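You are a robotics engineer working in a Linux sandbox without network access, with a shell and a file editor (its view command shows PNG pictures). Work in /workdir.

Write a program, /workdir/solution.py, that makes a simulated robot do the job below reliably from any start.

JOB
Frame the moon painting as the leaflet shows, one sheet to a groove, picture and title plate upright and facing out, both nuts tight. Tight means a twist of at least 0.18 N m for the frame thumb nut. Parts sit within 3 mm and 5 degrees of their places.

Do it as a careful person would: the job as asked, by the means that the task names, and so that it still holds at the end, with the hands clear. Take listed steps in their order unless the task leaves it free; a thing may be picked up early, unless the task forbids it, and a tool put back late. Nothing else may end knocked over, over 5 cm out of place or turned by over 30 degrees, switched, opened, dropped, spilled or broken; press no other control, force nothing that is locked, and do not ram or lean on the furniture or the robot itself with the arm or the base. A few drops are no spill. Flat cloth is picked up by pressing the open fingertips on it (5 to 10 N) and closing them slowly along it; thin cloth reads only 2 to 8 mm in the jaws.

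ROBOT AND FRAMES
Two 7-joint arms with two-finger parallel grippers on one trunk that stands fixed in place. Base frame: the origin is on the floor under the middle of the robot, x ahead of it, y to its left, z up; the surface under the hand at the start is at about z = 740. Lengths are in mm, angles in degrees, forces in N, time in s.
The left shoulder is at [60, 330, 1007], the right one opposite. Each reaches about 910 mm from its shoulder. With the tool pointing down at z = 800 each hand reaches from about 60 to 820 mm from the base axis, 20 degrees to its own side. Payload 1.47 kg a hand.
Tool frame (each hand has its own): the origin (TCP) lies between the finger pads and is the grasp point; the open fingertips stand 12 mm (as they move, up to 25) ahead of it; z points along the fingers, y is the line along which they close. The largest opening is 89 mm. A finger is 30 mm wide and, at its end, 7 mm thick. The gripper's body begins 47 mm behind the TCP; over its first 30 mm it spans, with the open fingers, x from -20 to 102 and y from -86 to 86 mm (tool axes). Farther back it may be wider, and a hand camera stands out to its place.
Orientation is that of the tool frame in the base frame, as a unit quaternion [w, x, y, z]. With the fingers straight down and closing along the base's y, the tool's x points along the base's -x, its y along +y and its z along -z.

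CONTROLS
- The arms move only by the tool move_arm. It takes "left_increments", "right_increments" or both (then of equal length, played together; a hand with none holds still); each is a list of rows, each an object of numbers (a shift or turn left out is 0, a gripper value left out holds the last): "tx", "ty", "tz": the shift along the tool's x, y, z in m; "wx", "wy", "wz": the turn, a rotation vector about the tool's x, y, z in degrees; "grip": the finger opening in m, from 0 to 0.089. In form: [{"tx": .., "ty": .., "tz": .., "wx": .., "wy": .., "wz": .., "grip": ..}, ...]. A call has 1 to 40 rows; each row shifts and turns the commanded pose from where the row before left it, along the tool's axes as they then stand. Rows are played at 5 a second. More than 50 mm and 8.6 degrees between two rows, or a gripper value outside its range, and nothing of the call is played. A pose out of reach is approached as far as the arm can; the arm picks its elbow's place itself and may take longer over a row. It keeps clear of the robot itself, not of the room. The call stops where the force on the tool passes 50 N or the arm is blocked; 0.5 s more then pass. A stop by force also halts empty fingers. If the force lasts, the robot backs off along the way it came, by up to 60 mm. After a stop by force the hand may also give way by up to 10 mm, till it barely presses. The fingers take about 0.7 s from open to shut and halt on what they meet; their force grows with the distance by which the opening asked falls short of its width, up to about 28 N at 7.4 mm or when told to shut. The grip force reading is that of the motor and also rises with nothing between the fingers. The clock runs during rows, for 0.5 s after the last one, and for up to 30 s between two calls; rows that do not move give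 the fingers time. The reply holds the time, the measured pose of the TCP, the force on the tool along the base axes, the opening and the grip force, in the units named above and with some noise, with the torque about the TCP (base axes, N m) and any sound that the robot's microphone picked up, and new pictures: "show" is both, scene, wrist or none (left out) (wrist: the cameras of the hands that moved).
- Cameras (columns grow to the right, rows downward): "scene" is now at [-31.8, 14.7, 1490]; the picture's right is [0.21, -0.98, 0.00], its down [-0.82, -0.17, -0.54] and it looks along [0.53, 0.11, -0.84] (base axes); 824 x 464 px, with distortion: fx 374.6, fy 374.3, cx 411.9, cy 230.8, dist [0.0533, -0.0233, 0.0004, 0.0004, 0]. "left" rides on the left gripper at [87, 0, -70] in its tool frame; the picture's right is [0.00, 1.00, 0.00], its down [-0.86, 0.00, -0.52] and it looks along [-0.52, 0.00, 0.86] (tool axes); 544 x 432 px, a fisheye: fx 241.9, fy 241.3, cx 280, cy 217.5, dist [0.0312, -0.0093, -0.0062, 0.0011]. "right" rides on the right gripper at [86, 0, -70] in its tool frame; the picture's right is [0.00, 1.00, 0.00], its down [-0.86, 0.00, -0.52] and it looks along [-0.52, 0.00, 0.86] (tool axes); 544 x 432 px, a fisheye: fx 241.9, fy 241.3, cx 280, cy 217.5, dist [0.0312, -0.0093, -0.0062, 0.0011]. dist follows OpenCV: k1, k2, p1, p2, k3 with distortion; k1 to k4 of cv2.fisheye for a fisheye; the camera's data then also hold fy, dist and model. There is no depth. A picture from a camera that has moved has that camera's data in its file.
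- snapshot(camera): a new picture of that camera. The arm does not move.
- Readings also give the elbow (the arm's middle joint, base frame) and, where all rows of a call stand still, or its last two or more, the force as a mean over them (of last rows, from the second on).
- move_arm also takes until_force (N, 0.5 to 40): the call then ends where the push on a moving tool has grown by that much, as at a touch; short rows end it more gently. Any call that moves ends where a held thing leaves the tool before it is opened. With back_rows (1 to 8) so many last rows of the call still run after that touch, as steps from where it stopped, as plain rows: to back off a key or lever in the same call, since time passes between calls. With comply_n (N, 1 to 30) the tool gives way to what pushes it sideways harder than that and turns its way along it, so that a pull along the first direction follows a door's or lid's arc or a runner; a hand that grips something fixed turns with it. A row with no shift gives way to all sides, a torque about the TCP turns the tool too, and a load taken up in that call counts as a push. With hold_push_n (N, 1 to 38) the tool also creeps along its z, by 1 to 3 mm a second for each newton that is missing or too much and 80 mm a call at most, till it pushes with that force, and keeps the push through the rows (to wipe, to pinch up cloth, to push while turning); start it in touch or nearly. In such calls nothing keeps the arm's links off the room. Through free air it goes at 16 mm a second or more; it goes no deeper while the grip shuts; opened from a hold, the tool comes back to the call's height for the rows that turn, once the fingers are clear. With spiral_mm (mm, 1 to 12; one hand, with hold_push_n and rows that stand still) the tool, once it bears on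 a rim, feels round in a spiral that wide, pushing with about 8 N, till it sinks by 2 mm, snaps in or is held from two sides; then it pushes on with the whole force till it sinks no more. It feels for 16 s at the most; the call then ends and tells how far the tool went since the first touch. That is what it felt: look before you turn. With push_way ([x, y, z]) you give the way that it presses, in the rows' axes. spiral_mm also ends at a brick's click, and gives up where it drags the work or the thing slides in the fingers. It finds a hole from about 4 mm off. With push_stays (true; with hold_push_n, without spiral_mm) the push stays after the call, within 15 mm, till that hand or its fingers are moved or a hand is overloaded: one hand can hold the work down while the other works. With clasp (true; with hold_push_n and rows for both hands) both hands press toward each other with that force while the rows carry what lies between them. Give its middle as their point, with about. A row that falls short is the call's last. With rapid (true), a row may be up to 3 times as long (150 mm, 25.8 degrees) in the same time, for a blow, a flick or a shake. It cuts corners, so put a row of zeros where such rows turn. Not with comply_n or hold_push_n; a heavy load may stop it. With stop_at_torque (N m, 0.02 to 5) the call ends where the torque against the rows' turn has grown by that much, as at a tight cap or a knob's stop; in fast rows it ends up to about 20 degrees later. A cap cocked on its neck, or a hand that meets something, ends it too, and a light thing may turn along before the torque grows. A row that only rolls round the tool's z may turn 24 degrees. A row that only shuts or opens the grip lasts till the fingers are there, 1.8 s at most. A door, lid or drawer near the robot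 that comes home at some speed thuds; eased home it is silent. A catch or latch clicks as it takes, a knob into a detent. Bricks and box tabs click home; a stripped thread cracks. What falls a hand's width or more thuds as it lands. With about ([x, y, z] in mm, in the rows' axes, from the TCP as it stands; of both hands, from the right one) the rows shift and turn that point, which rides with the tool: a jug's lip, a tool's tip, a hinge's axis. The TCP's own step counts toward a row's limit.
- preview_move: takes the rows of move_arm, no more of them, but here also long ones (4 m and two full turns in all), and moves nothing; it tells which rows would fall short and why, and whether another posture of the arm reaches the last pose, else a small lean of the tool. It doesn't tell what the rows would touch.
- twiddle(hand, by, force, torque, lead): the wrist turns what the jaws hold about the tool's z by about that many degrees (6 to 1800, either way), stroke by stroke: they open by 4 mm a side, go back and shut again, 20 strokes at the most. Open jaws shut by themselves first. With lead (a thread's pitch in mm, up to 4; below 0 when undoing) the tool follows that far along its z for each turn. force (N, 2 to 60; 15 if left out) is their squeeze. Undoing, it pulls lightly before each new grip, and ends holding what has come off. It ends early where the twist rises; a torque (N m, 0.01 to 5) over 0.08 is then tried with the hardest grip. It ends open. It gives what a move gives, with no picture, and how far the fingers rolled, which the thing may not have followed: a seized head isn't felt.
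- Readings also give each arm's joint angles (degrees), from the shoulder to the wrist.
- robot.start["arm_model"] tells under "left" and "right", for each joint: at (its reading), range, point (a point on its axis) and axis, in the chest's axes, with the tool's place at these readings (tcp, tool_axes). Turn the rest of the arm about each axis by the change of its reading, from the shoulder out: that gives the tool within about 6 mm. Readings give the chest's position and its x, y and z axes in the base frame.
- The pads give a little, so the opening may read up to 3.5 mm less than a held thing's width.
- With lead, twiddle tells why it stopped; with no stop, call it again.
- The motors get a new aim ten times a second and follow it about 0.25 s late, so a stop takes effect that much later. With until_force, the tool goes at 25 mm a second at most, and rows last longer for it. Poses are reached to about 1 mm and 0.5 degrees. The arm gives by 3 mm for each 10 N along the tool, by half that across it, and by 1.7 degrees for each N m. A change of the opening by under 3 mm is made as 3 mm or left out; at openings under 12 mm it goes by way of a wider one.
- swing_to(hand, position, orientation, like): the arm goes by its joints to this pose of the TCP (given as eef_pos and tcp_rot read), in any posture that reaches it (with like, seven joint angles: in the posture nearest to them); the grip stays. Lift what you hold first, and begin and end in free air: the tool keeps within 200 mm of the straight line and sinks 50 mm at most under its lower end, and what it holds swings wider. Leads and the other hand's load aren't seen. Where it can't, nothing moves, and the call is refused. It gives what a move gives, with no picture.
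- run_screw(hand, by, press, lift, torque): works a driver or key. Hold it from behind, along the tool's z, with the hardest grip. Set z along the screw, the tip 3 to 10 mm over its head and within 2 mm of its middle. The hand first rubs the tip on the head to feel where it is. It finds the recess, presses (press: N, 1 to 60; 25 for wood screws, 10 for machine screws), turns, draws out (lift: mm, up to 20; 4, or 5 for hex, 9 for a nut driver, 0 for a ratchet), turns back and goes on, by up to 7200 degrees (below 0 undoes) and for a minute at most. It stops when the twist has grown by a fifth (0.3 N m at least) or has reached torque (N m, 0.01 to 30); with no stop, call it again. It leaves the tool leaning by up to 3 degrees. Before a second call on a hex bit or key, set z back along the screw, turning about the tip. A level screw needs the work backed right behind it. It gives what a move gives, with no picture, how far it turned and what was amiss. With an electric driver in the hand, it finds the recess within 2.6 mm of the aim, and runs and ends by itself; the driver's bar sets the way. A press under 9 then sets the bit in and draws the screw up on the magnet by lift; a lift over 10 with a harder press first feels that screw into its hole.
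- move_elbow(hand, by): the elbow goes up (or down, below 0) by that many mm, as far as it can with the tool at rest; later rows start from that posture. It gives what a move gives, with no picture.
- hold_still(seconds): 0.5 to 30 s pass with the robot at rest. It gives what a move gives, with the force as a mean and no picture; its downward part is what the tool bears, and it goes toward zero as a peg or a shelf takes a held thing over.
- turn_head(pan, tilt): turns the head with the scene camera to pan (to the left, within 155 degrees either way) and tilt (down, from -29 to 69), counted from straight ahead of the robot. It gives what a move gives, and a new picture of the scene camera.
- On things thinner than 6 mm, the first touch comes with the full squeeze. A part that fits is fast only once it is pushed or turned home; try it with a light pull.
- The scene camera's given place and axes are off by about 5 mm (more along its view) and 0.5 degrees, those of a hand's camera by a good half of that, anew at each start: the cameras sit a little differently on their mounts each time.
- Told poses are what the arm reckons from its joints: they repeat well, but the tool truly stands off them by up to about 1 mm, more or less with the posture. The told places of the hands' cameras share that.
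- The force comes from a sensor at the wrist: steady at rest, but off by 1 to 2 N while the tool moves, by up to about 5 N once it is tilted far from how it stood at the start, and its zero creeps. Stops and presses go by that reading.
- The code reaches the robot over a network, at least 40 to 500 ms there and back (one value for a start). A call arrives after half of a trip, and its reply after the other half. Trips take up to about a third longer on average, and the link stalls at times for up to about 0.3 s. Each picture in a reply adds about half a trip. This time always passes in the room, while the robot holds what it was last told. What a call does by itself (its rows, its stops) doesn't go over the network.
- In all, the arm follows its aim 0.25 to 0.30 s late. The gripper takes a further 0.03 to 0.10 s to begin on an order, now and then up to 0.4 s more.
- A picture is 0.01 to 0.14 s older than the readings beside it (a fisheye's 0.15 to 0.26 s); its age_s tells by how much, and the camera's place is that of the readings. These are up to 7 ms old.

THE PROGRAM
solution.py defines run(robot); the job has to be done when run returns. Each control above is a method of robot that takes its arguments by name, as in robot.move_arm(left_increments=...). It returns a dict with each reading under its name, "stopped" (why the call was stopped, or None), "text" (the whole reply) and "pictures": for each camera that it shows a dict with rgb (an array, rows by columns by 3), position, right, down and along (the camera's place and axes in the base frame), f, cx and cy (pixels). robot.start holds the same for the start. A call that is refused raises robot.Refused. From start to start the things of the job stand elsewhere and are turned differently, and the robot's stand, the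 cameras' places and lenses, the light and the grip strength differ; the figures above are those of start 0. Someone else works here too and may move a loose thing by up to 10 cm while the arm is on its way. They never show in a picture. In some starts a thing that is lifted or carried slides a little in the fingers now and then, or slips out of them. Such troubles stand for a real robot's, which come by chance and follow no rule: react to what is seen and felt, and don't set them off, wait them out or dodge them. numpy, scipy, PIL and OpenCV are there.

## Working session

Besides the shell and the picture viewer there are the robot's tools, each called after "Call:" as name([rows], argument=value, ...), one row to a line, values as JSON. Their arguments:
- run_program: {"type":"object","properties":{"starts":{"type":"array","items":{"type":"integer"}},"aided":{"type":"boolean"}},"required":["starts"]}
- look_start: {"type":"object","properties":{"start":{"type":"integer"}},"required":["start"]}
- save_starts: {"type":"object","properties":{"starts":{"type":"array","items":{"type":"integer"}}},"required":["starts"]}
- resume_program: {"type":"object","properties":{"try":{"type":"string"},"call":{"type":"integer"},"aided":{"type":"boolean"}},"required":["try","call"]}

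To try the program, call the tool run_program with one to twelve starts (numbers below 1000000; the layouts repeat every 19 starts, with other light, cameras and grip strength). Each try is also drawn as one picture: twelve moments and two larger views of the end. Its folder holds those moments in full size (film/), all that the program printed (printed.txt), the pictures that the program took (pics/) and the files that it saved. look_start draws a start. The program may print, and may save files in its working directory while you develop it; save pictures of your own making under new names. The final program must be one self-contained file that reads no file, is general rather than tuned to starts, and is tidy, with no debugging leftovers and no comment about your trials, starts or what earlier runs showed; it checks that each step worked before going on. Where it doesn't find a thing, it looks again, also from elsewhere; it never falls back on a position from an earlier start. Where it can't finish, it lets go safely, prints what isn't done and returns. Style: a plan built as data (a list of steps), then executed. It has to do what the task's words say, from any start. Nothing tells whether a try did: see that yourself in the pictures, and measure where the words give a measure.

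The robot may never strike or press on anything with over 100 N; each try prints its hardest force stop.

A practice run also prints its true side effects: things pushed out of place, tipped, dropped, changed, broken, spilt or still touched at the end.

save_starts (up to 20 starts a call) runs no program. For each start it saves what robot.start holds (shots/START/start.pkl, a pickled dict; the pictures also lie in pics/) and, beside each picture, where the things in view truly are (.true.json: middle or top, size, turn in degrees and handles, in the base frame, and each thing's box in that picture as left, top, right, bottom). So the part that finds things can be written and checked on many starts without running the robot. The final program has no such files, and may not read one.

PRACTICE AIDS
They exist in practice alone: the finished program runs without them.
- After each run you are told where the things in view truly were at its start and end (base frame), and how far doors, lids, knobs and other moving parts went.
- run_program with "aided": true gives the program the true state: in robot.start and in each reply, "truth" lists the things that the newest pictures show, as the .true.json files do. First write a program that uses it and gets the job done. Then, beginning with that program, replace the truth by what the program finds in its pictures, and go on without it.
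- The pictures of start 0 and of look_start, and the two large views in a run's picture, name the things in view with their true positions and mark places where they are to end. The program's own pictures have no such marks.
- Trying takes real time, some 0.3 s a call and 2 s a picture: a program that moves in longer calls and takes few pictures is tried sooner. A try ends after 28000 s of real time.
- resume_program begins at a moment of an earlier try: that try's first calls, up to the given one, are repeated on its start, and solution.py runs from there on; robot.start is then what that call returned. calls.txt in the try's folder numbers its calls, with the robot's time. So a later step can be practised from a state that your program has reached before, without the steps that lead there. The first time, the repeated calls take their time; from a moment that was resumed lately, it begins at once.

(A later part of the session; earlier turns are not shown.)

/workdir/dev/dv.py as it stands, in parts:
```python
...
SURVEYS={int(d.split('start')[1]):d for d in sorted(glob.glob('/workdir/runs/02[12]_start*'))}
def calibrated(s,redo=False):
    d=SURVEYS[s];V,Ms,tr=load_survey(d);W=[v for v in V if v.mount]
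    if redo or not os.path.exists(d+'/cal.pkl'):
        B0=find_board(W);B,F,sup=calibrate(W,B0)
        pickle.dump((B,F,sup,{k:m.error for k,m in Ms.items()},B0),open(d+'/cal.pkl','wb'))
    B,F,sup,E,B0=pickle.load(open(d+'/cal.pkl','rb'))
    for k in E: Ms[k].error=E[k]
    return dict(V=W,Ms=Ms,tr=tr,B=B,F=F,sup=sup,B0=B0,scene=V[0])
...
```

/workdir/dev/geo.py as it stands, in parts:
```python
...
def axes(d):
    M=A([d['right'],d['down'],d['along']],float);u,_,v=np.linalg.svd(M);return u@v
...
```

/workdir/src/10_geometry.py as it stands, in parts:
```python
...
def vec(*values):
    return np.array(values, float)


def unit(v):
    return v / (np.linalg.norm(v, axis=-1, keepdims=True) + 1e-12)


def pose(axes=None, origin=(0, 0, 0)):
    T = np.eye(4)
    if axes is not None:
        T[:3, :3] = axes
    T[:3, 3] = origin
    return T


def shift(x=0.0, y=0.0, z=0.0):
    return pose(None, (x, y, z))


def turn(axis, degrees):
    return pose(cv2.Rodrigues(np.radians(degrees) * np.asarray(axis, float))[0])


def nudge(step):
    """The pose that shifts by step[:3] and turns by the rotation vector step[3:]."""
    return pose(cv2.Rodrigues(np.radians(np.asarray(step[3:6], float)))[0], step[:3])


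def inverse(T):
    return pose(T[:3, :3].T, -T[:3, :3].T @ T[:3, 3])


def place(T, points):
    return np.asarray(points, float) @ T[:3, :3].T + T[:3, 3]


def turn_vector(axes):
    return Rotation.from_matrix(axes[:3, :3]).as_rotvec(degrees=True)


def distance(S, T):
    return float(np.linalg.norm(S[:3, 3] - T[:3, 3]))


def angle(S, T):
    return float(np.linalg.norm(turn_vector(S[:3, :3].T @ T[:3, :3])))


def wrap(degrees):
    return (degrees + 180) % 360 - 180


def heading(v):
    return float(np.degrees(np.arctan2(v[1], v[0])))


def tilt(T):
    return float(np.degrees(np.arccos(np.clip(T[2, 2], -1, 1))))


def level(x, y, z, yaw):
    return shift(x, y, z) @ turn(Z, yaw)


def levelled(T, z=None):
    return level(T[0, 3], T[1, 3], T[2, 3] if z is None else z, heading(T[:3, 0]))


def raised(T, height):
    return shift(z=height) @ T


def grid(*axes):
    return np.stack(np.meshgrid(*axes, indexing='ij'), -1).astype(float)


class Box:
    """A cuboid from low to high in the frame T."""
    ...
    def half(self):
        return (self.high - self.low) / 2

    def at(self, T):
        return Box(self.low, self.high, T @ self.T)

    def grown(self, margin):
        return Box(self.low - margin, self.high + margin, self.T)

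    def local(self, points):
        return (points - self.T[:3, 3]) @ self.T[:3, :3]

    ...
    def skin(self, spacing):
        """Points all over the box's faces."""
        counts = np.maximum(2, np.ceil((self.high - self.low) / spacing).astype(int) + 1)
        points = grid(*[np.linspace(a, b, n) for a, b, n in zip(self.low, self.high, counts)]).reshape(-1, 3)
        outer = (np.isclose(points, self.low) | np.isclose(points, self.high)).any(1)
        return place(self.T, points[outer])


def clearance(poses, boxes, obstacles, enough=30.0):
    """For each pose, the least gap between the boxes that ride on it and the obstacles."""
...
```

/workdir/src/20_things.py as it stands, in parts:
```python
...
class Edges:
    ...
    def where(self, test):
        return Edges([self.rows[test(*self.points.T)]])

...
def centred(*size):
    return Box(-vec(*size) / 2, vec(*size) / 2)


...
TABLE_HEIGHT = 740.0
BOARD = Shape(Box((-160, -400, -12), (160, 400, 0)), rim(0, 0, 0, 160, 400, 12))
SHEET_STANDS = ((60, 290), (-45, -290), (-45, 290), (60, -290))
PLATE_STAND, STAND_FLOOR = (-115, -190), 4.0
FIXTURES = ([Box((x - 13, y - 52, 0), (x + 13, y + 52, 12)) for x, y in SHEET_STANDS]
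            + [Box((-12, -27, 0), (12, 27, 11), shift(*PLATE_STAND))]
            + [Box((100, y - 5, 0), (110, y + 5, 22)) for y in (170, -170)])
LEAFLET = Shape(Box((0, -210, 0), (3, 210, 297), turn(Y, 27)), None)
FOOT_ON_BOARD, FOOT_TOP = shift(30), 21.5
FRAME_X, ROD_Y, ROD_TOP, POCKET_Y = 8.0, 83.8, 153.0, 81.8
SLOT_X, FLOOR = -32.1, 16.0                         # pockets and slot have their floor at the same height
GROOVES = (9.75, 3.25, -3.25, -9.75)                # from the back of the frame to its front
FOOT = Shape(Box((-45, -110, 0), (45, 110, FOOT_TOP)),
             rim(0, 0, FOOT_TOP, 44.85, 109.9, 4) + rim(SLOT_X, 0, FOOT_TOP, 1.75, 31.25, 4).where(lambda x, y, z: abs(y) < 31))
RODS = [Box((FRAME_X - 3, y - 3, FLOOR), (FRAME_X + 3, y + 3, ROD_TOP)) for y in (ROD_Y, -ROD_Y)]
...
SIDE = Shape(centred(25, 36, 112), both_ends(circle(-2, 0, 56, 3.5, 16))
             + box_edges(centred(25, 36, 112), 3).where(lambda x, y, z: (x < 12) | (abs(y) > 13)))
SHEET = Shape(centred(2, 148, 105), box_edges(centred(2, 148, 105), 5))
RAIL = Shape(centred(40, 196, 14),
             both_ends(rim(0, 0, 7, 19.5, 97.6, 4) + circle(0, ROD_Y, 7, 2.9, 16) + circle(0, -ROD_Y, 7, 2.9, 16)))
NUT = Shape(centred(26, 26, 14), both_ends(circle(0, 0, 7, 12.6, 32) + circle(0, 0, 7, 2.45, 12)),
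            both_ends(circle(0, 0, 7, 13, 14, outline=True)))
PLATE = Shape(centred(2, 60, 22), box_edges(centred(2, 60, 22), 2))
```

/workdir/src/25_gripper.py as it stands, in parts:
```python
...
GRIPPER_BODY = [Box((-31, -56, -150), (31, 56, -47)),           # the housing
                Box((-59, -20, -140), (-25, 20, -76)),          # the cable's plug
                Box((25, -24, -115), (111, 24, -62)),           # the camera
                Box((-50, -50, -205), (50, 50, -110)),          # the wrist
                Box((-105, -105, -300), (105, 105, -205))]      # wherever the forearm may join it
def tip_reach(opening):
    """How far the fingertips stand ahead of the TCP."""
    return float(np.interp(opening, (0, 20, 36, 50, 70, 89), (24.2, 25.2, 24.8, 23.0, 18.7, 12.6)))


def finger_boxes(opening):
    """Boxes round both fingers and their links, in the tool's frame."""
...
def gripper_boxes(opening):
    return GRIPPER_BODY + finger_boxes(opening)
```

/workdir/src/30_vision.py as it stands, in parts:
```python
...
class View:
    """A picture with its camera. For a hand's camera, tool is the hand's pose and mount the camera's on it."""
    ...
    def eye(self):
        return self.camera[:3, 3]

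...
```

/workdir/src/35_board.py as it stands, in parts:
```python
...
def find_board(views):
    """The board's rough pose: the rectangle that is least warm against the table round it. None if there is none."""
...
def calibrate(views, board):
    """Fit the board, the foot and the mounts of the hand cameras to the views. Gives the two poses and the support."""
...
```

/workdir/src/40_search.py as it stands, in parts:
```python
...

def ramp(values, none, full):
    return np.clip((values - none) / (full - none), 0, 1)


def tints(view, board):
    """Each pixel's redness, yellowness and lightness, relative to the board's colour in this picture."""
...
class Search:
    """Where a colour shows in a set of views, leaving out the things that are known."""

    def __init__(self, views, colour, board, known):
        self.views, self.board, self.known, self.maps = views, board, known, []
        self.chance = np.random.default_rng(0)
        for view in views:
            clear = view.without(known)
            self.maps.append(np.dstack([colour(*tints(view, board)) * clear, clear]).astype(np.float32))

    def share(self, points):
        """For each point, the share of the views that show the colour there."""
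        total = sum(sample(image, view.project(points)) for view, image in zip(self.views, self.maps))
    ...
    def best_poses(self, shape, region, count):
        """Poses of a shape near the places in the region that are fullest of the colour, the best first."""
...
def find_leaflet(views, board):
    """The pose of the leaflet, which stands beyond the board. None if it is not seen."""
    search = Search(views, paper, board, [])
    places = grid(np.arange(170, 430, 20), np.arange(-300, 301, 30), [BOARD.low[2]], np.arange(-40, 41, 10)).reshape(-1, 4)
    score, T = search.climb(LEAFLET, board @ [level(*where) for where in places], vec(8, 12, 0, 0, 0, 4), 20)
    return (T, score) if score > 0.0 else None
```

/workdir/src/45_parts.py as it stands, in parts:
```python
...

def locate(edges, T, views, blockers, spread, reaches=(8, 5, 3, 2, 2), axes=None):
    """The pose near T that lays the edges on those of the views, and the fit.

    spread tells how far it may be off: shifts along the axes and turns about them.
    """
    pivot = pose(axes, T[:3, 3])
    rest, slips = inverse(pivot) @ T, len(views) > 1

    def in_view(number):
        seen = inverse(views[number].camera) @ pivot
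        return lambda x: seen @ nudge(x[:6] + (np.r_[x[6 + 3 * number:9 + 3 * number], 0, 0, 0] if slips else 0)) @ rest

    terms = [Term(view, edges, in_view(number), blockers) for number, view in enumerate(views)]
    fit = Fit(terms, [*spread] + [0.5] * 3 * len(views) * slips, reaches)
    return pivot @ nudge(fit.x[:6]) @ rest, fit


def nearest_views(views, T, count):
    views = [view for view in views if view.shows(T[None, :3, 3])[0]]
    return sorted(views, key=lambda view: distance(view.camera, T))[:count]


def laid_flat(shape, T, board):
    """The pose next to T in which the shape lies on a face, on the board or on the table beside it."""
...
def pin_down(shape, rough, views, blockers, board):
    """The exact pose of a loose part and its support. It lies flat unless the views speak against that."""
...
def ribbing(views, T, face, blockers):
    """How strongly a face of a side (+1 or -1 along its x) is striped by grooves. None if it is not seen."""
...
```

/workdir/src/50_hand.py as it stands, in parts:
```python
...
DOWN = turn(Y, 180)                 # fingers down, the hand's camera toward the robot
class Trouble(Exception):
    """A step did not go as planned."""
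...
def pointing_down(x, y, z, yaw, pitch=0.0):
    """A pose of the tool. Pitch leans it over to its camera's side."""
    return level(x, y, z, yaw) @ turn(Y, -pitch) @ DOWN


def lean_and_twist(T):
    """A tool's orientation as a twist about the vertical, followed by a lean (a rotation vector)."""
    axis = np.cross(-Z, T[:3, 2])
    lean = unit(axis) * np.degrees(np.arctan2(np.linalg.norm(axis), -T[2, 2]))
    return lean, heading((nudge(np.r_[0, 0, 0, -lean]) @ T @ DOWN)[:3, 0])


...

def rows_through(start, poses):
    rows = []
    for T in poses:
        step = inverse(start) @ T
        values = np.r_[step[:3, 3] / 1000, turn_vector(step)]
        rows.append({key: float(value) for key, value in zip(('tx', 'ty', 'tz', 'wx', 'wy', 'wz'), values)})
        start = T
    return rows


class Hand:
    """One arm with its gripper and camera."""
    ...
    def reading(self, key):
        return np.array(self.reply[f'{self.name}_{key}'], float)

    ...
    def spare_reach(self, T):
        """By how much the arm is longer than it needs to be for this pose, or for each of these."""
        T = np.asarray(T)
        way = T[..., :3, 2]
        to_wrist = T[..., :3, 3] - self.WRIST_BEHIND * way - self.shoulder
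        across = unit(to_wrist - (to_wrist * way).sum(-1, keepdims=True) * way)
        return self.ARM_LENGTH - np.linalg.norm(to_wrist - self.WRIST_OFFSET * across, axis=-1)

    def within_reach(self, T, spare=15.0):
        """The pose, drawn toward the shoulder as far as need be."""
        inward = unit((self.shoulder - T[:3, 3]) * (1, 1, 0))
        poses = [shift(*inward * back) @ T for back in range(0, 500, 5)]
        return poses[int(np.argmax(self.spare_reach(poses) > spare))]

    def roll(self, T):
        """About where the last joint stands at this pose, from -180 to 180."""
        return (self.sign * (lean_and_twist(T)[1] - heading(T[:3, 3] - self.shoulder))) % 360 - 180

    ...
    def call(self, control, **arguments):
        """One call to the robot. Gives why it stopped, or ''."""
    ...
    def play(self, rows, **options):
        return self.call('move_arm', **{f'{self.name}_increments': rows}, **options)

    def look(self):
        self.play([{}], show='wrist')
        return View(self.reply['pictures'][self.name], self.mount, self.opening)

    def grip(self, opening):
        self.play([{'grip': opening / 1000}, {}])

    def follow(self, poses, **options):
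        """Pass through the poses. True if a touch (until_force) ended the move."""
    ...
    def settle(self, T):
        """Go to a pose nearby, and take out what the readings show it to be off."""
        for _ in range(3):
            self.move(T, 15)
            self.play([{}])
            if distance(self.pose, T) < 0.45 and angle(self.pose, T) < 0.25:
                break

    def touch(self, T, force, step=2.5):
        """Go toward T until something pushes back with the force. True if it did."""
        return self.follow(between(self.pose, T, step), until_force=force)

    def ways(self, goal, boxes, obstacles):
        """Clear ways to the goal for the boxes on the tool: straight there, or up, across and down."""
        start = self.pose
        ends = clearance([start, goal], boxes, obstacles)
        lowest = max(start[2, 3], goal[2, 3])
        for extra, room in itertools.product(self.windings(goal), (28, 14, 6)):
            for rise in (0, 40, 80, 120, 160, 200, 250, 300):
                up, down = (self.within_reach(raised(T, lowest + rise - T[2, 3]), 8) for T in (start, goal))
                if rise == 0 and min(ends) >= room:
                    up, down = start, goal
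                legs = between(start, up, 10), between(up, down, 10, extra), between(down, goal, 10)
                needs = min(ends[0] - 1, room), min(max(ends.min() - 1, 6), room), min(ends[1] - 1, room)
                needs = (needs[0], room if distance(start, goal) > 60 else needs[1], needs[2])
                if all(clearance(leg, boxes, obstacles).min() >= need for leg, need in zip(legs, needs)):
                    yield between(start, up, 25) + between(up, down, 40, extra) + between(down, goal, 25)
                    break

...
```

```bash
cd /workdir && python3 - <<'E'
s=open('src/10_geometry.py').read()
s=s.replace("    return float(np.degrees(np.arctan2(v[1], v[0])))","    return np.degrees(np.arctan2(v[..., 1], v[..., 0]))")
s=s.replace("    return float(np.degrees(np.arccos(np.clip(T[2, 2], -1, 1))))","    return np.degrees(np.arccos(np.clip(T[..., 2, 2], -1, 1)))")
s=s.replace("def grid(*axes):","def ramp(values, none, full):\n    return np.clip((values - none) / (full - none), 0, 1)\n\n\ndef grid(*axes):")
open('src/10_geometry.py','w').write(s)

s=open('src/40_search.py').read()
s=s.replace("def ramp(values, none, full):\n    return np.clip((values - none) / (full - none), 0, 1)\n\n\n","")
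s=s.replace('''    """Where a colour shows in a set of views, leaving out the things that are known."""

    def __init__(self, views, colour, board, known):
        self.views, self.board, self.known, self.maps = views, board, known, []''','''    """Where a colour shows in the views. The known boxes are left out, and nothing can lie in a solid one."""

    def __init__(self, views, colour, board, known=(), solid=()):
        self.views, self.board, self.known, self.maps = views, board, [*known, *solid], []''')
s=s.replace("search = Search(views, paper, board, [])","search = Search(views, paper, board)")
s=s.replace("    return (T, score) if score > 0.0 else None","    return T if score > 0.15 else None")
open('src/40_search.py','w').write(s)

s=open('src/50_hand.py').read()
a=s.index('def lean_and_twist');b=s.index('def rows_through')
s=s[:a]+'''def twist(T):
    """The yaw that a tool, or each of them, would have if it were set upright by the shortest way."""
    x, z = T[..., :3, 0], T[..., :3, 2]
    return heading(-x - x[..., 2:] / (1 - z[..., 2:]) * z)


def lean(T):
    """The rotation vector that leans an upright tool over to this one."""
    return unit(np.cross(-Z, T[:3, 2])) * tilt(T @ DOWN)


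def between(S, T, step=40.0, extra_twist=0.0):
    """Poses along the straight way from S to T, the last being T."""
    first, last = (np.r_[P[:3, 3], lean(P)] for P in (S, T))
    by = wrap(twist(T) - twist(S)) + extra_twist
    count = int(max(distance(S, T) / step, (abs(by) + np.linalg.norm(last[3:] - first[3:])) / 7.5)) + 1
    return [nudge(first + s * (last - first)) @ turn(Z, twist(S) + s * by) @ DOWN for s in np.arange(1, count + 1) / count]


'''+s[b:]
a=s.index('    def roll(self');b=s.index('    # Moves')
s=s[:a]+'''    def bearing(self, T):
        return heading(T[..., :3, 3] - self.shoulder)

    def roll(self, T):
        """About where the last joint stands at this pose, or at each of these."""
        return (self.sign * (twist(T) - self.bearing(T))) % 360 - 180

    def effort(self, poses):
        """How awkward each pose is for this arm; infinite where it is out of the question."""
        spare, roll, leaning = self.spare_reach(poses), np.abs(self.roll(poses)), tilt(poses @ DOWN)
        effort = 3 * ramp(spare, 70, 10) - spare / 400 + 2 * ramp(roll, 110, 165) + (leaning / 25) ** 2
        return np.where((spare > 10) & (roll < 165) & (leaning < 65), effort, np.inf)

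    def winding(self, S, T, roll=None):
        """The whole turn to add on the way from S to T so that the last joint stays in its range."""
        roll = self.roll(S) if roll is None else roll + wrap(self.roll(S) - roll)
        by = self.sign * (self.roll(T) - roll) + wrap(self.bearing(T) - self.bearing(S))
        return 360 * round((by - wrap(twist(T) - twist(S))) / 360)

    @property
    def last_joint(self):
        return self.reading('joint angles')[6]

    def reaches(self, *legs):
        """Whether the robot says that it can go along these lists of poses from where it is."""
        poses = [leg[i] for leg in legs for i in np.unique(np.linspace(len(leg) - 1, 0, 40 // len(legs)).astype(int))]
        try:
            reply = self.robot.preview_move(**{f'{self.name}_increments': rows_through(self.pose, poses)})
        except self.robot.Refused:
            return False
        return 'fall short' not in reply['text']

    def can_visit(self, stops):
        """Whether the arm can go to these poses one after the other."""
        starts, rolls = [self.pose, *stops[:-1]], [self.last_joint] + [None] * len(stops)
        return self.reaches(*[between(S, T, 80, self.winding(S, T, roll)) for S, T, roll in zip(starts, stops, rolls)])

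'''+s[b:]
a=s.index('    def ways(self')
s=s[:a]+'''    def ways(self, goal, boxes, obstacles, passed):
        """Clear ways to the goal for the boxes on the tool: up, across and down.

        On a long way across they also keep clear of the passed boxes.
        """
        start = self.pose
        ends = clearance([start, goal], boxes, obstacles)
        lowest, extra = max(start[2, 3], goal[2, 3]), self.winding(start, goal, self.last_joint)
        far = np.hypot(*(goal - start)[:2, 3]) > 40 or angle(start, goal) > 20 or extra
        for room in (25, 14, 6):
            for rise in range(0, 300, 20):
                up, down = (self.within_reach(raised(T, lowest + rise - T[2, 3]), 6) for T in (start, goal))
                checks = ((between(start, up, 10), obstacles, min(ends[0] - 1, room)),
                          (between(up, down, 15, extra), obstacles + passed * bool(far), room if far else min(*ends - 1, room)),
                          (between(down, goal, 10), obstacles, min(ends[1] - 1, room)))
                if all(clearance(poses, boxes, others).min() >= need for poses, others, need in checks):
                    yield between(start, up, 20), between(up, down, 35, extra), between(down, goal, 20)
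                    break

    def travel(self, goal, obstacles, passed=(), load=()):
        """Go to the goal clear of the obstacles. False, with no move made, if there is no way."""
        for legs in self.ways(goal, gripper_boxes(self.opening) + list(load), obstacles, list(passed)):
            if self.reaches(*legs):
                self.follow([T for leg in legs for T in leg])
                return True
        return False


'''
open('src/50_hand.py','w').write(s)

s=open('src/45_parts.py').read()
s=s.replace('''def locate(edges, T, views, blockers, spread, reaches=(8, 5, 3, 2, 2), axes=None):
    """The pose near T that lays the edges on those of the views, and the fit.

    spread tells how far it may be off: shifts along the axes and turns about them.
    """
    pivot = pose(axes, T[:3, 3])
''','''def locate(edges, T, views, blockers, spread, reaches=(8, 5, 3, 2, 2), pivot=None):
    """The pose near T that lays the edges on those of the views, and the fit.

    spread tells how far it may be off: shifts and turns in the pivot's frame, else in the room's axes.
    """
    pivot = pose(None, T[:3, 3]) if pivot is None else pivot
''')
open('src/45_parts.py','w').write(s)
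E
cat > src/55_grasps.py <<'E'
# ---------------------------------------------------------------- ways to hold the parts

class Grasp:
    """The tool's pose in a part's frame, the part's width there and the opening to come with."""

    def __init__(self, T, width, opening, pitch, cost):
        self.T, self.width, self.opening, self.pitch, self.cost = T, width, opening, pitch, cost


def grasps(shape, widths, heights, pitches, bites, gaps=(12, 5)):
    """All grasps across the widths (by yaw) whose fingertips pass a point of the shape's axis by a bite.

    Of the heights, bites and gaps the first are the best.
    """
    found, ranked = [], (enumerate(options) for options in (heights, bites, gaps))
    for (yaw, width), pitch, (i, height), (j, bite), (k, gap) in itertools.product(widths.items(), pitches, *ranked):
        T = pointing_down(0, 0, height, yaw, pitch) @ shift(z=bite - tip_reach(width))
        if clearance([T], GRIPPER_BODY, [shape])[0] > 6:
            cost = 0.7 * i + 0.7 * j + k + 1.5 * (width < max(widths.values()))
            found.append(Grasp(T, width, width + 2 * gap, pitch, cost))
    return found


GRASPS = {SIDE: grasps(SIDE, {0: 36, 180: 36, 90: 25, 270: 25}, (34, 16, -2), range(-60, 61, 15), (8, 0)),
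          SHEET: grasps(SHEET, {90: 2, 270: 2}, (52.5,), range(-30, 31, 10), (12,), (13,)),
          RAIL: grasps(RAIL, {90: 40, 270: 40}, (0,), range(-20, 21, 10), (4.5, 2, 0)),
          NUT: grasps(NUT, dict.fromkeys(range(0, 360, 15), 26), (0,), range(-45, 46, 15), (4.5, 1.5, -1.5), (10, 5)),
          PLATE: grasps(PLATE, {0: 60}, (18.8,), (30, 35), (15,), (10,))}


def lowest(shape, T):
    return place(T, shape.outline.points)[:, 2].min()


def highest(shape, T):
    return place(T, shape.outline.points)[:, 2].max()


def backed_off(T, by):
    """The tool drawn back upward in the plane of its fingers."""
    return shift(*unit(Z - T[2, 1] * T[:3, 1]) * by) @ T


class Move:
    """A part to be taken by a hand in a grasp and put at a goal, after hovering over it."""

    def __init__(self, part, hand, grasp, goal, hover):
        self.part, self.hand, self.grasp, self.goal, self.hover = part, hand, grasp, goal, hover

    @property
    def pick(self):
        return self.part.pose @ self.grasp.T

    @property
    def standoff(self):
        """How far above the grasp the hand stops to look at the part."""
        return highest(self.part.shape, self.part.pose) - self.pick[2, 3] + 65

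    @property
    def stops(self):
        over, end = backed_off(self.pick, self.standoff), self.goal @ self.grasp.T
        return [over, self.pick, raised(end, self.hover), end]


E
cat > src/60_scene.py <<'E'
# ---------------------------------------------------------------- what is where

class Missed(Trouble):
    """A part is not where it was thought to be."""


class Part:
    def __init__(self, name, shape, T):
        self.name, self.shape, self.pose = name, shape, T
        self.seat = None            # its pose on the foot, once it is fitted
        self.sure = True            # whether it has been seen well enough to be taken

    @property
    def box(self):
        return self.shape.at(self.pose)


LOOSE = (('rail', RAIL, walnut, 1, Box((-200, -440, 0), (200, 440, 20))),
         ('side', SIDE, walnut, 2, Box((-200, -440, 0), (300, 440, 62))),
         ('nut', NUT, brass, 2, Box((-200, -440, -8), (200, 440, 16))))


class Scene:
    """The poses of the board, the leaflet, the foot and the parts."""

    def __init__(self, board):
        self.board, self.foot, self.leaflet, self.parts = board, board @ FOOT_ON_BOARD, None, []

    def free(self, name):
        return [part for part in self.parts if part.name == name and part.seat is None]

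    def move_foot(self, T):
        self.foot = T
        for part in self.parts:
            if part.seat is not None:
                part.pose = T @ part.seat

    def grounds(self):
        return [BOARD.at(self.board), Box((-600, -1000, -200), (600, 1000, BOARD.low[2]), self.board)]

    def behind_leaflet(self):
        return [] if self.leaflet is None else [Box(LEAFLET.low, LEAFLET.high + 60 * X, self.leaflet @ LEAFLET.T)]

    def things(self, but=None):
        """Boxes round all that stands on the board."""
        return ([box.at(self.board) for box in FIXTURES] + [box.at(self.foot) for box in (FOOT, *RODS)]
                + [part.box for part in self.parts if part is not but])

    def blockers(self, but=None):
        """Boxes round what may hide a part."""
        return [BOARD.at(self.board)] + self.things(but)

    def obstacles(self, but=None):
        standing = [part.box.grown(4) for part in self.parts if part is not but and part.shape is SHEET and part.seat is None]
        return self.things(but) + standing + self.behind_leaflet()

    def airspace(self):
        """The room over the board in which a loose part may turn up."""
        return [Box(BOARD.low, BOARD.high + 108 * Z, self.board)]

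    # Finding the parts

    def find_standing(self, views):
        """Enter the sheets and the plate, which wait in their stands."""
        for name, stand in zip(('backing board', 'painting', 'mount', 'pane'), SHEET_STANDS):
            self.parts.append(Part(name, SHEET, self.board @ shift(*stand, STAND_FLOOR + SHEET.high[2])))
        self.parts.append(Part('plate', PLATE, self.board @ shift(*PLATE_STAND, STAND_FLOOR + PLATE.high[2])))
        for part in self.parts:
            part.pose, support = self.in_stand(part, nearest_views(views, part.pose, 8))

    def in_stand(self, part, views):
        """The pose of a sheet or the plate that leans in its stand, and the support."""
        base = part.pose @ shift(z=part.shape.low[2])
        T, fit = locate(part.shape.edges, part.pose, views, self.blockers(part), (0.6, 2, 0.5, 0.1, 3, 0.5), pivot=base)
        return T, fit.support

    def find_loose(self, views):
        """Enter the rail, the sides and the nuts that are not yet fitted. Gives the names of those not found."""
        missing = []
        self.parts = [part for part in self.parts if part.seat is not None or part.shape in (SHEET, PLATE)]
        for name, shape, colour, count, region in LOOSE:
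            count -= sum(part.name == name for part in self.parts)
            if count > 0:
                found = self.candidates(shape, colour, views, region.at(self.board), count)
                self.parts += [Part(name, shape, T) for T in found]
                missing += [name] * (count - len(found))
        for part in self.parts:
            if part.seat is None and part.shape in (SIDE, RAIL, NUT):
                self.orient(part, views)
                part.sure &= tilt(part.pose) < 3
        return missing

    def candidates(self, shape, colour, views, region, count):
        """The poses of up to count things of a shape in the region."""
        things = self.things()
        known = [box.grown(2) for box in things if box.half.min() > 3 or box.half.max() < 60 or box.half[1] > 60]
        search = Search(views, colour, self.board, known, self.behind_leaflet())
        tried, rated = [], []
        for contrast, rough in search.best_poses(shape, region, count + 4):
            if contrast > 0.2 and all(shape.at(T).gap(rough[:3, 3]) > 6 for T in tried) and sum(merit > 1.3 for merit, _ in rated) < count:
                T, support = pin_down(shape, rough, nearest_views(views, rough, 6), self.blockers(), self.board)
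                tried.append(T)
                rated.append((support + search.contrast(shape.outline, T[None], 2.5)[0], T))
        return [T for merit, T in sorted(rated, key=lambda entry: -entry[0])[:count] if merit > 0.9]

    def orient(self, part, views, keep_ends=False):
        """Turn a part's frame so that its z is its top, and a side's x points out of the grooved face."""
        top, outward = part.pose[:3, 2], part.pose[:3, 3] - self.board[:3, 3]
        if not keep_ends and (top[2] if abs(top[2]) > 0.2 else top @ outward) < 0:
            part.pose = part.pose @ turn(X, 180)
        if part.shape is SIDE:
            ahead, behind = (ribbing(views, part.pose, face, self.blockers(part)) for face in (1, -1))
            part.sure = ahead is not None or behind is not None
            if (0.04 if ahead is None else ahead) < (0.04 if behind is None else behind):
                part.pose = part.pose @ turn(Z, 180)

    def sight_foot(self, views, load=()):
        """Correct the foot's pose from these views. Gives the support."""
        hiding = [part.box for part in self.parts] + [rod.at(self.foot) for rod in RODS] + list(load)
        T, fit = locate(FOOT.edges, self.foot, views, hiding, (2, 2, 1.5, 0.1, 0.1, 1.5), (6, 4, 3, 2, 2))
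        if fit.support > 0.5:
            self.move_foot(T)
        return fit.support


E
```

```text
(no output)
```

```bash
cd /workdir && python3 - <<'E'
s=open('src/60_scene.py').read()
s=s.replace('''        things = self.things()
        known = [box.grown(2) for box in things if box.half.min() > 3 or box.half.max() < 60 or box.half[1] > 60]
        search = Search(views, colour, self.board, known, self.behind_leaflet())
''','''        search = Search(views, colour, self.board, [box.grown(2) for box in self.things()], self.behind_leaflet())
''')
s=s.replace("T, fit = locate(FOOT.edges, self.foot, views,","T, fit = locate(FOOT.edges, levelled(self.foot, self.board[2, 3]), views,")
open('src/60_scene.py','w').write(s)
s=open('src/20_things.py').read()
s=s.replace("Box((100, y - 5, 0), (110, y + 5, 22))","Box((102, y - 3, 0), (108, y + 3, 22))")
open('src/20_things.py','w').write(s)
E
cat > src/70_job.py <<'E'
# ---------------------------------------------------------------- the worker

# Poses over the board from which the left hand looks at it: x, y, z, yaw, pitch. The right hand's are mirrored.
SURVEY = ((-30, 270, 270, 70, 0), (110, 240, 280, 165, 0), (10, 120, 240, 265, 0), (-70, 60, 250, 180, -20),
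          (-70, -10, 260, 95, 20), (110, -10, 280, 30, 0))


class Worker:
    """Finds the parts, takes them and puts them down."""

    def __init__(self, robot):
        self.robot, self.hands = robot, [Hand(robot, 'left'), Hand(robot, 'right')]
        self.scene, self.views = None, []
        self.move, self.held = None, None       # the move in hand, and its part's pose in the tool's frame

    # Getting about

    def load(self, hand):
        return [self.move.part.shape.at(self.held)] if self.held is not None and self.move.hand is hand else []

    def travel(self, hand, goal):
        """Bring a hand to a pose, the other one out of its way. False if there is no way."""
        for other in self.hands:
            if other is not hand:
                self.park(other)
        return self.go(hand, goal)

    def go(self, hand, goal):
        if self.scene is None:
            return hand.travel(goal, [Box((-2000, -2000, 0), (2000, 2000, TABLE_HEIGHT + 180))])
        load = self.load(hand)
        obstacles = self.scene.obstacles(self.move.part if load else None) + self.scene.grounds()
        return hand.travel(goal, obstacles, self.scene.airspace(), load)

    def park(self, hand):
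        if distance(hand.pose, hand.rest) > 30 and not self.go(hand, hand.rest):
            hand.move(hand.within_reach(shift(z=max(hand.rest[2, 3] - hand.pose[2, 3], 0)) @ hand.pose))
            hand.call('swing_to', hand=hand.name, position=list(hand.rest[:3, 3]), orientation=quaternion(hand.rest))

    # Looking

    def look_round(self, board, offset=0.0):
        """Views of the board from both hands' cameras."""
        views = []
        for hand in self.hands:
            for x, y, z, yaw, pitch in SURVEY:
                goal = board @ pointing_down(x - offset, y * hand.sign, z + offset, (yaw + offset) * hand.sign, pitch)
                if self.travel(hand, hand.within_reach(goal)):
                    if hand.opening < 80:
                        hand.grip(89)
                    views.append(hand.look())
        return views

    def survey(self):
        """Find the board and all that is on it."""
        for hand in self.hands:
            self.park(hand)
        for pan, tilt_down in ((12, 54), (-15, 54), (40, 54), (12, 40)):
            overview = View(self.robot.turn_head(pan=pan, tilt=tilt_down)['pictures']['scene'])
            board = find_board([overview])
            if board is not None:
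                self.views = self.look_round(board)
                board, foot, support = calibrate(self.views, find_board([overview, *self.views]))
                if support > 0.65:
                    break
        else:
            raise Trouble('the board with the foot is not to be seen')
        self.scene = Scene(board)
        self.scene.move_foot(foot)
        self.scene.leaflet = find_leaflet([overview, *self.views], board)
        self.scene.find_standing(self.views)
        self.find_loose()

    def find_loose(self):
        for offset in (25, 50, None):
            missing = self.scene.find_loose(self.views)
            if not missing:
                return
            if offset:
                self.views += self.look_round(self.scene.board, offset)
        raise Trouble(f'not found: {", ".join(missing)}')

    def look_again(self):
        self.views = self.look_round(self.scene.board)
        self.scene.sight_foot(self.views)
        self.find_loose()

    def inspect(self, part):
        """Look at a part from close by and from several sides, for its exact pose."""
        scene, views = self.scene, []
        x, y, top = *part.pose[:2, 3], highest(part.shape, part.pose)
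        for yaw in heading(part.pose[:3, int(abs(part.pose[2, 0]) > 0.7)]) + vec(0, 180, 90, 270):
            poses = np.array([pointing_down(x, y, top + height, yaw, pitch) @ shift(x=back)
                              for height in (60, 100, 140) for pitch in (0, 20, -20) for back in (0, -60)])
            extra = np.array([distance(T, part.pose) / 40 for T in poses])
            extra[clearance(poses, gripper_boxes(89), scene.obstacles()) < 20] = np.inf
            options = sorted(((cost, n, hand) for hand in self.hands for n, cost in enumerate(hand.effort(poses) + extra) if cost < np.inf),
                             key=lambda option: option[0])
            for _, n, hand in options[:4]:
                if self.travel(hand, poses[n]):
                    hand.grip(89)
                    views.append(hand.look())
                    break
        colour = next(colour for name, _, colour, _, _ in LOOSE if name == part.name)
        scene.parts.remove(part)
        found = scene.candidates(part.shape, colour, views, centred(70, 70, 40).at(pose(None, part.pose[:3, 3])), 1)
        scene.parts.append(part)
        if not found:
            raise Missed(f'the {part.name} is not where it was')
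        part.pose = found[0] @ turn(X, 180 * (found[0][:3, 2] @ part.pose[:3, 2] < 0))
        scene.orient(part, views, keep_ends=part.shape is SIDE)
        part.sure = True

    def sight(self, part, view):
        """Correct the pose of a part that is about to be taken."""
        scene = self.scene
        if part.shape in (SHEET, PLATE):
            T, support = scene.in_stand(part, [view])
            part.pose = T
            return
        flat = tilt(part.pose) < 3
        spread = (3, 3, 0.7, 0.1, 0.1, 4) if flat else (1.5, 1.5, 1.5, 2, 2, 2)
        T, fit = locate(part.shape.edges, part.pose, [view], scene.blockers(part), spread, (10, 7, 4, 3, 2, 2))
        if fit.support < 0.5 or fit.count < 15:
            raise Missed(f'the {part.name} is not where it was')
        part.pose = T

    def sight_held(self, view):
        """Correct the held part's pose in the fingers. Gives the support."""
        shape, pivot = self.move.part.shape, view.tool @ shift(z=15)
        T, fit = locate(shape.edges, view.tool @ self.held, [view], [], (2, 0.6, 1.5, 0.2, 1.5, 0.2), (10, 7, 4, 3, 2, 2), pivot)
        if fit.support > 0.4:
            self.held = inverse(view.tool) @ T
        return fit.support

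    # Choosing how to take a part

    def clear_for(self, T, part, opening, heights, room):
        """Whether the gripper has room at these heights over the pose, and stays off the ground."""
        poses, boxes = [backed_off(T, height) for height in heights], gripper_boxes(opening)
        return (clearance(poses, boxes, self.scene.obstacles(part)).min() > room
                and clearance(poses[:1], boxes, self.scene.grounds())[0] > 1.2)

    def choose(self, parts, goals_for, hover, release=0.0):
        """The easiest move of one of the parts to a goal. goals_for(part, grasp) gives goals and their costs."""
        options = []
        for part, hand in itertools.product(parts, self.hands):
            ways = GRASPS[part.shape]
            picks = part.pose @ np.array([grasp.T for grasp in ways])
            top = highest(part.shape, part.pose) + 65
            efforts = np.maximum(hand.effort(picks), hand.effort(np.array([raised(T, top - T[2, 3]) for T in picks])))
            for grasp, effort in zip(ways, efforts + 3 * np.abs(picks[:, 2, 1])):
                goals, costs = goals_for(part, grasp) if effort < np.inf else ((), ())
                if len(goals):
                    ends = np.asarray(goals) @ grasp.T
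                    costs = costs + np.maximum(hand.effort(ends), hand.effort(raised(ends, hover))) + effort + grasp.cost
                    options += [(costs[n], Move(part, hand, grasp, goals[n], hover)) for n in np.argsort(costs)[:3] if costs[n] < np.inf]
        options.sort(key=lambda option: option[0])
        asked = 0
        for room, most in ((9, 4), (3, np.inf)):
            for cost, move in options:
                if cost > options[0][0] + most or asked > 25:
                    break
                grasp, stops = move.grasp, move.stops
                if (self.clear_for(stops[1], move.part, grasp.opening, np.linspace(0, move.standoff, 6), room)
                        and self.clear_for(stops[1], move.part, grasp.width, [0], room)
                        and self.clear_for(stops[3], move.part, grasp.width + 14, release + np.linspace(0, 60, 4), min(room, 3))):
                    asked += 1
                    if move.hand.can_visit(stops):
                        return move
        return None

    # Taking and letting go

    def take(self, move):
        """Grip the part and lift it."""
        part, hand, grasp = move.part, move.hand, move.grasp
        self.move = move
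        if abs(hand.opening - grasp.opening) > 3 and hand.pose[2, 3] > self.scene.board[2, 3] + 200:
            hand.grip(grasp.opening)
        if not self.travel(hand, backed_off(move.pick, move.standoff)):
            raise Trouble(f'there is no way to the {part.name}')
        hand.grip(grasp.opening)
        self.sight(part, hand.look())
        hand.settle(backed_off(self.upright(move), move.standoff - 25))
        if hand.touch(self.upright(move), 5, 4) and distance(hand.pose, self.upright(move)) > 3:
            raise Missed(f'the fingers met something on their way to the {part.name}')
        self.sight(part, hand.look())
        if distance(hand.pose, self.upright(move)) > 5:
            raise Missed(f'the {part.name} has moved')
        if distance(hand.pose, self.upright(move)) > 1.2:
            hand.touch(self.upright(move), 5)
        off = inverse(hand.pose) @ self.upright(move)
        hand.grip(0)
        if not grasp.width - min(3.5, grasp.width / 2) < hand.opening < grasp.width + 2.5:
            raise Missed(f'the fingers did not close on the {part.name}')
        self.held = nudge(np.r_[off[:3, 3], turn_vector(off)] * (1, 0, 1, 0, 1, 0)) @ inverse(grasp.T)
        hand.move(raised(hand.pose, 30), 8)

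    def upright(self, move):
        """Where the tool is to grip. A sheet or the plate is taken as if it stood straight in its stand."""
        part = move.part
        if part.shape in (SHEET, PLATE):
            base = part.pose @ shift(z=part.shape.low[2])
            return levelled(base) @ shift(z=part.shape.high[2]) @ move.grasp.T
        return move.pick

    def let_go(self, gap=7.0):
        """Open the fingers and draw them up, clear of the part."""
        hand, part = self.move.hand, self.move.part
        part.pose, self.held = hand.pose @ self.held, None
        hand.grip(min(self.move.grasp.width + 2 * gap, 89))
        hand.move(hand.within_reach(backed_off(hand.pose, highest(part.shape, part.pose) - hand.pose[2, 3] + 60), 3), 12)

    def recover(self):
        """After a part was missed or lost: get the hand out and look for everything anew."""
        if self.move is not None:
            hand, self.held = self.move.hand, None
            if hand.opening < self.move.grasp.opening - 3:
                hand.grip(self.move.grasp.opening)
            hand.move(hand.within_reach(backed_off(hand.pose, max(self.scene.board[2, 3] + 200 - hand.pose[2, 3], 0)), 3), 15)
        self.look_again()

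    # Setting right a part that cannot be fitted as it lies

    def free_spots(self, part, radius):
        """Places on the board with room round them, and how much."""
        spots = place(self.scene.board, grid(np.arange(-135, 136, 15), np.arange(-375, 376, 15), [10]).reshape(-1, 3))
        room = np.min([box.gap(spots) for box in self.scene.obstacles(part)], axis=0)
        room = np.minimum(room, 10 + (BOARD.high - np.abs(BOARD.at(self.scene.board).local(spots)))[:, :2].min(1))
        best = []
        for n in np.argsort(-room):
            if room[n] > radius and all(np.linalg.norm(spots[n] - spots[m]) > 50 for m in best):
                best.append(n)
        return spots[best[:12]], room[best[:12]]

    def resting_goals(self, part, postures, radius):
        """Goals on free spots of the board in any yaw, for (orientation, cost) pairs."""
        goals, costs = [], []
        for (spot, room), (posture, cost), yaw in itertools.product(zip(*self.free_spots(part, radius)), postures, range(0, 360, 30)):
            goals.append(level(*spot[:2], self.scene.board[2, 3] - lowest(part.shape, posture), yaw) @ posture)
            costs.append(cost + 3 * ramp(room, radius + 40, radius))
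        return np.array(goals), np.array(costs)

    def set_right(self, part):
        """Put the part on a free spot: upright if that can be done, else in a way that is better to get at."""
        upright = self.resting_goals(part, [(np.eye(4), 0)], 30)
        move = self.choose([part], lambda part, grasp: upright, 30)
        if move is None:
            if part.shape is NUT:
                others = self.resting_goals(part, [(turn(Z, yaw) @ turn(Y, 30) @ turn(Z, -yaw), 0) for yaw in range(0, 360, 30)], 30)
            else:
                others = self.resting_goals(part, [(turn(Y, 90) @ turn(Z, roll), 0) for roll in range(0, 360, 90)], 55)
                others = others[0], others[1] + 3 * others[0][:, 0, 2]
            move = self.choose([part], lambda part, grasp: others, 30)
        if move is None:
            raise Trouble(f'the {part.name} cannot be taken where it lies')
        self.take(move)
        self.carry(raised(move.goal, 30))
        self.sight_held(move.hand.look())
        move.hand.settle(raised(move.goal, 12) @ inverse(self.held))
        move.hand.touch(raised(move.hand.pose, -18), 3, 2)
        self.let_go()
        part.sure = False

    def carry(self, goal):
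        if not self.travel(self.move.hand, goal @ inverse(self.held)):
            raise Trouble(f'there is no way to carry the {self.move.part.name}')


E
cat > src/80_steps.py <<'E'
# ---------------------------------------------------------------- the steps

class Fit_:
    pass


class Insert:
    """A step: lower a part onto its seat on the foot.

    hover is the height over the seat at which it is lined up, and release that at which it is let go.
    """

    def __init__(self, title, name, seat, hover, release=0.0, turns=(0,)):
        self.title, self.name, self.seat, self.hover, self.release, self.turns = title, name, seat, hover, release, turns

    def carry_out(self, worker):
        for _ in range(8):
            try:
                if self.attempt(worker):
                    return
            except (Missed, Slipped) as trouble:
                print(f'{self.title}: {trouble}; looking again')
                worker.recover()
        raise Trouble('too many attempts')

    def attempt(self, worker):
        scene = worker.scene
        parts = scene.free(self.name)
        for part in parts:
            if not part.sure:
                worker.inspect(part)
        goals = np.array([scene.foot @ self.seat @ turn(Z, yaw) for yaw in self.turns])
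        steepest = {NUT: 0, SIDE: 45}.get(parts[0].shape, 90)
        release = 18 if parts[0].shape is SHEET else self.release
        move = worker.choose(parts, lambda part, grasp: (goals, 0.0) if abs(grasp.pitch) <= steepest else ((), ()), self.hover, release)
        if move is None:
            if parts[0].shape in (SHEET, PLATE):
                raise Trouble(f'the {self.name} is out of reach')
            worker.set_right(parts[0])
            return False
        seat = inverse(scene.foot) @ move.goal
        worker.take(move)
        worker.sight_held(move.hand.look())
        worker.carry(raised(move.goal, self.hover))
        self.line_up(worker, seat)
        self.lower(worker, seat)
        worker.let_go(6 if move.part.shape is SHEET else 7)
        move.part.seat = seat
        scene.move_foot(scene.foot)
        return True

    def line_up(self, worker, seat):
        """Bring the held part right over its seat, by pictures that show both."""
        hand, part = worker.move.hand, worker.move.part
        for _ in range(4):
            view = hand.look()
            worker.sight_held(view)
            worker.scene.parts.remove(part)
            worker.scene.sight_foot([view], [part.shape.at(view.tool @ worker.held)])
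            worker.scene.parts.append(part)
            now, wanted = view.tool @ worker.held, raised(worker.scene.foot @ seat, self.hover)
            bottom = shift(z=part.shape.low[2])
            if np.hypot(*((wanted - now) @ bottom)[:2, 3]) < 0.45 and angle(now, wanted) < 0.6:
                return
            hand.settle(wanted @ inverse(worker.held))

    def height(self, worker, seat):
        """How far the held part is above its seat."""
        return (worker.move.hand.pose @ worker.held - worker.scene.foot @ seat)[2, 3]

    def lower(self, worker, seat):
        hand, shape = worker.move.hand, worker.move.part.shape
        release = self.release
        if shape is SHEET:
            tips = min(box.at(inverse(worker.held)).skin(50)[:, 2].min() for box in finger_boxes(2))
            release = SHEET.high[2] - tips + 2.5
        for _ in range(5):
            gap = self.height(worker, seat) - release
            hand.touch(raised(hand.pose, -gap - 2.5 * (shape is not SHEET)), 4, 3)
            if self.height(worker, seat) - release < 2.5:
                return
            hand.play([{}] * 3, hold_push_n=6, spiral_mm=3, push_way=list(-hand.pose[2, :3]))
        raise Trouble(f'the {self.name} does not go in')


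class Tighten:
    """A step: screw down the nut that sits on a rod."""

    def __init__(self, title, seat):
        self.title, self.seat = title, seat

    def carry_out(self, worker):
        scene = worker.scene
        nut = min((part for part in scene.parts if part.seat is not None), key=lambda part: distance(part.seat, self.seat))
        hand, height = worker.move.hand, 6.0
        for _ in range(8):
            poses = np.array([scene.foot @ self.seat @ pointing_down(0, 0, height + 20.5, yaw) for yaw in range(0, 360, 15)])
            goal = poses[np.abs(hand.roll(poses)).argmin()]
            hand.grip(44)
            worker.travel(hand, raised(goal, 35))
            view = hand.look()
            T, fit = locate(NUT.edges, raised(nut.pose, height), [view], [], (2, 2, 1, 0.1, 0.1, 1))
            goal[:2, 3] = T[:2, 3]
            hand.settle(raised(goal, 15))
            hand.touch(goal, 5)
            hand.settle(goal)
            stopped = hand.call('twiddle', hand=hand.name, by=1200, force=15, torque=0.25, lead=1.0)
            height = max(height + hand.pose[2, 3] - goal[2, 3], 0)
            print('twiddle', stopped, round(height, 1))
            if 'rose to the torque' in stopped:
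                break
            hand.move(raised(hand.pose, 35))
        hand.grip(44)
        hand.move(raised(hand.pose, 40))


E
cat > src/90_plan.py <<'E'
# ---------------------------------------------------------------- the plan

SIDE_TOP = FLOOR + 112
NUT_SEATS = [shift(FRAME_X, y, SIDE_TOP + 14 + 7) for y in (ROD_Y, -ROD_Y)]

PLAN = [
    Insert('left side', 'side', level(FRAME_X, POCKET_Y, FLOOR + 56, -90), hover=145),
    Insert('right side', 'side', level(FRAME_X, -POCKET_Y, FLOOR + 56, 90), hover=145),
    *[Insert(name, name, shift(FRAME_X + x, 0, FOOT_TOP + 53), hover=115)
      for name, x in zip(('backing board', 'painting', 'mount', 'pane'), GROOVES)],
    Insert('top rail', 'rail', shift(FRAME_X, 0, SIDE_TOP + 7), hover=33, turns=(0, 180)),
    Insert('left nut', 'nut', NUT_SEATS[0], hover=22, release=6, turns=range(0, 360, 15)),
    Tighten('left nut tight', NUT_SEATS[0]),
    Insert('right nut', 'nut', NUT_SEATS[1], hover=22, release=6, turns=range(0, 360, 15)),
    Tighten('right nut tight', NUT_SEATS[1]),
    Insert('title plate', 'plate', shift(SLOT_X, 0, FLOOR + 11), hover=16),
]


def run(robot):
    worker, done = Worker(robot), 0
    try:
        worker.survey()
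        for step in PLAN:
            step.carry_out(worker)
            done += 1
    except Trouble as trouble:
        print(f'Stopped: {trouble}. Not done: {", ".join(step.title for step in PLAN[done:])}.')
    for hand in worker.hands:
        worker.park(hand)
E
python3 - <<'E'
s=open('/workdir/src/10_geometry.py').read()
s=s.replace("def distance(S, T):","def quaternion(T):\n    return np.roll(Rotation.from_matrix(T[:3, :3]).as_quat(), 1).tolist()\n\n\ndef distance(S, T):")
open('/workdir/src/10_geometry.py','w').write(s)
s=open('/workdir/src/80_steps.py').read()
s=s.replace("class Fit_:\n    pass\n\n\n","")
open('/workdir/src/80_steps.py','w').write(s)
E
cat > dev/t_plan.py <<'E'
from dv import *
import time
class FakeHand(Hand):
    def __init__(s,name):
        s.name=name;s.sign=1 if name=='left' else -1;s.shoulder=vec(60,330*s.sign,1007)
        s.rest=shift(*s.shoulder)@pointing_down(220,240*s.sign,90,130*s.sign)
    def can_visit(s,stops): return True
def show(tag,m):
    if m is None: print('   %-14s NONE'%tag);return
    st=np.array(m.stops)
    print('   %-14s %-5s pitch %3d w %2d op %2d cost %.1f tilt %2.0f->%2.0f spare %3.0f roll %4.0f->%4.0f'%(tag,m.hand.name,m.grasp.pitch,m.grasp.width,m.grasp.opening,m.grasp.cost,tilt(st[1]@DOWN),tilt(st[3]@DOWN),m.hand.spare_reach(st).min(),m.hand.roll(st[1]),m.hand.roll(st[3])),(inverse(sc.board)@m.goal)[:3,3].round() if 'right' == tag[:5] and 'set' in tag else '')
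for s in (map(int,sys.argv[1:]) if sys.argv[1:] else SURVEYS):
    c=calibrated(s);V,B,F,tr=c['V'],c['B'],c['F'],c['tr'];t0=time.time()
    w=Worker.__new__(Worker);w.hands=[FakeHand('left'),FakeHand('right')];w.held=None
    sc=w.scene=Scene(B);sc.move_foot(F);sc.leaflet=find_leaflet(V+[c['scene']],B);sc.find_standing(V)
    print(s,s%19,'missing',sc.find_loose(V),'unsure',[p.name for p in sc.parts if not p.sure],'%.0fs'%(time.time()-t0))
    class Stop(Exception): pass
    def take(m): raise Stop(m)
    w.take=take;w.inspect=lambda p:None
    for step in PLAN:
        if not isinstance(step,Insert): continue
        for k in range(4):
            t0=time.time()
            try: step.attempt(w)
            except Stop as e: m=e.args[0]
            except Trouble as e: print('   ',step.title,e);break
            direct=m.hover==step.hover
            st=np.array(m.stops)
            if not direct or m.grasp.pitch not in(0,30) or m.grasp.cost or m.hand.spare_reach(st).min()<30 or m.grasp.pitch==30 and step.name!='plate' or time.time()-t0>3: show(step.title if direct else 'right set',m)
            if time.time()-t0>3: print('      %.0fs'%(time.time()-t0))
            m.part.pose=m.goal
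            if direct: m.part.seat=inverse(F)@m.goal;break
            if m.part.shape is NUT: m.part.pose=laid_flat(NUT,m.goal,B)
E
cd dev;  export OMP_NUM_THREADS=1; (python3 t_plan.py 19 20 21 23 24 25 >/tmp/a 2>&1 & python3 t_plan.py 26 27 30 33 34 35 > /tmp/b 2>&1; wait); cat /tmp/a /tmp/b
```

```text
19 0 missing [] unsure ['side', 'side'] 7s
   left side      left  pitch  45 w 25 op 49 cost 2.2 tilt  4->45 spare  73 roll -153->  23 
   right set      right pitch  45 w 36 op 60 cost 1.4 tilt  0->45 spare 115 roll -157->-111 [   0. -165.   56.]
   right side     right pitch   0 w 36 op 46 cost 1.0 tilt  0-> 0 spare 151 roll   67-> -49 
    title plate the plate is out of reach
20 1 missing [] unsure [] 6s
    pane the pane is out of reach
    title plate the plate is out of reach
21 2 missing [] unsure ['side'] 7s
   left side      left  pitch   0 w 36 op 60 cost 0.7 tilt  0-> 0 spare 131 roll   11-> 111 
   right set      right pitch  45 w 36 op 60 cost 1.4 tilt  1->45 spare  60 roll -152->-114 [-105.  165.   56.]
   right set      left  pitch  15 w 26 op 46 cost 0.7 tilt 15->15 spare 326 roll  102-> 108 [-90. 150.   7.]
    title plate the plate is out of reach
23 4 missing [] unsure [] 8s
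   right side     left  pitch   0 w 25 op 49 cost 1.5 tilt  0-> 0 spare 109 roll  -42->  36 
   top rail       left  pitch   0 w 40 op 50 cost 1.0 tilt  0-> 0 spare 219 roll  -55-> -62 
    right nut the nut cannot be taken where it lies
    title plate the plate is out of reach
24 5 missing [] unsure ['nut'] 8s
   right set      left  pitch  30 w 26 op 46 cost 1.4 tilt 46->30 spare 441 roll   54-> 105 [-90. 150.   7.]
    title plate the plate is out of reach
25 6 missing [] unsure ['nut'] 7s
   right side     left  pitch   0 w 25 op 49 cost 1.5 tilt  0-> 0 spare 113 roll  -59->  29 
   pane           left  pitch   0 w  2 op 28 cost 0.0 tilt  2-> 0 spare  24 roll  -47-> -69 
   right set      left  pitch  45 w 26 op 46 cost 1.4 tilt  6->15 spare  62 roll -159->-106 [-90.  90.  13.]
    title plate the plate is out of reach
26 7 missing [] unsure ['side'] 8s
    right side the side cannot be taken where it lies
    title plate the plate is out of reach
27 8 missing [] unsure ['side'] 7s
    right side the side cannot be taken where it lies
    title plate the plate is out of reach
30 11 missing [] unsure [] 9s
    title plate the plate is out of reach
33 14 missing [] unsure [] 5s
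   right side     left  pitch   0 w 36 op 60 cost 0.7 tilt  0-> 0 spare 168 roll   53-> -50 
    title plate the plate is out of reach
34 15 missing [] unsure ['side'] 5s
   right set      left  pitch  15 w 26 op 46 cost 0.7 tilt 15->15 spare 308 roll   86-> 105 [-90. 150.   7.]
    title plate the plate is out of reach
35 16 missing [] unsure ['side', 'nut'] 9s
    right side the side cannot be taken where it lies
   right nut      left  pitch   0 w 26 op 46 cost 1.4 tilt 23-> 0 spare 136 roll   13->-102 
    title plate the plate is out of reach
```

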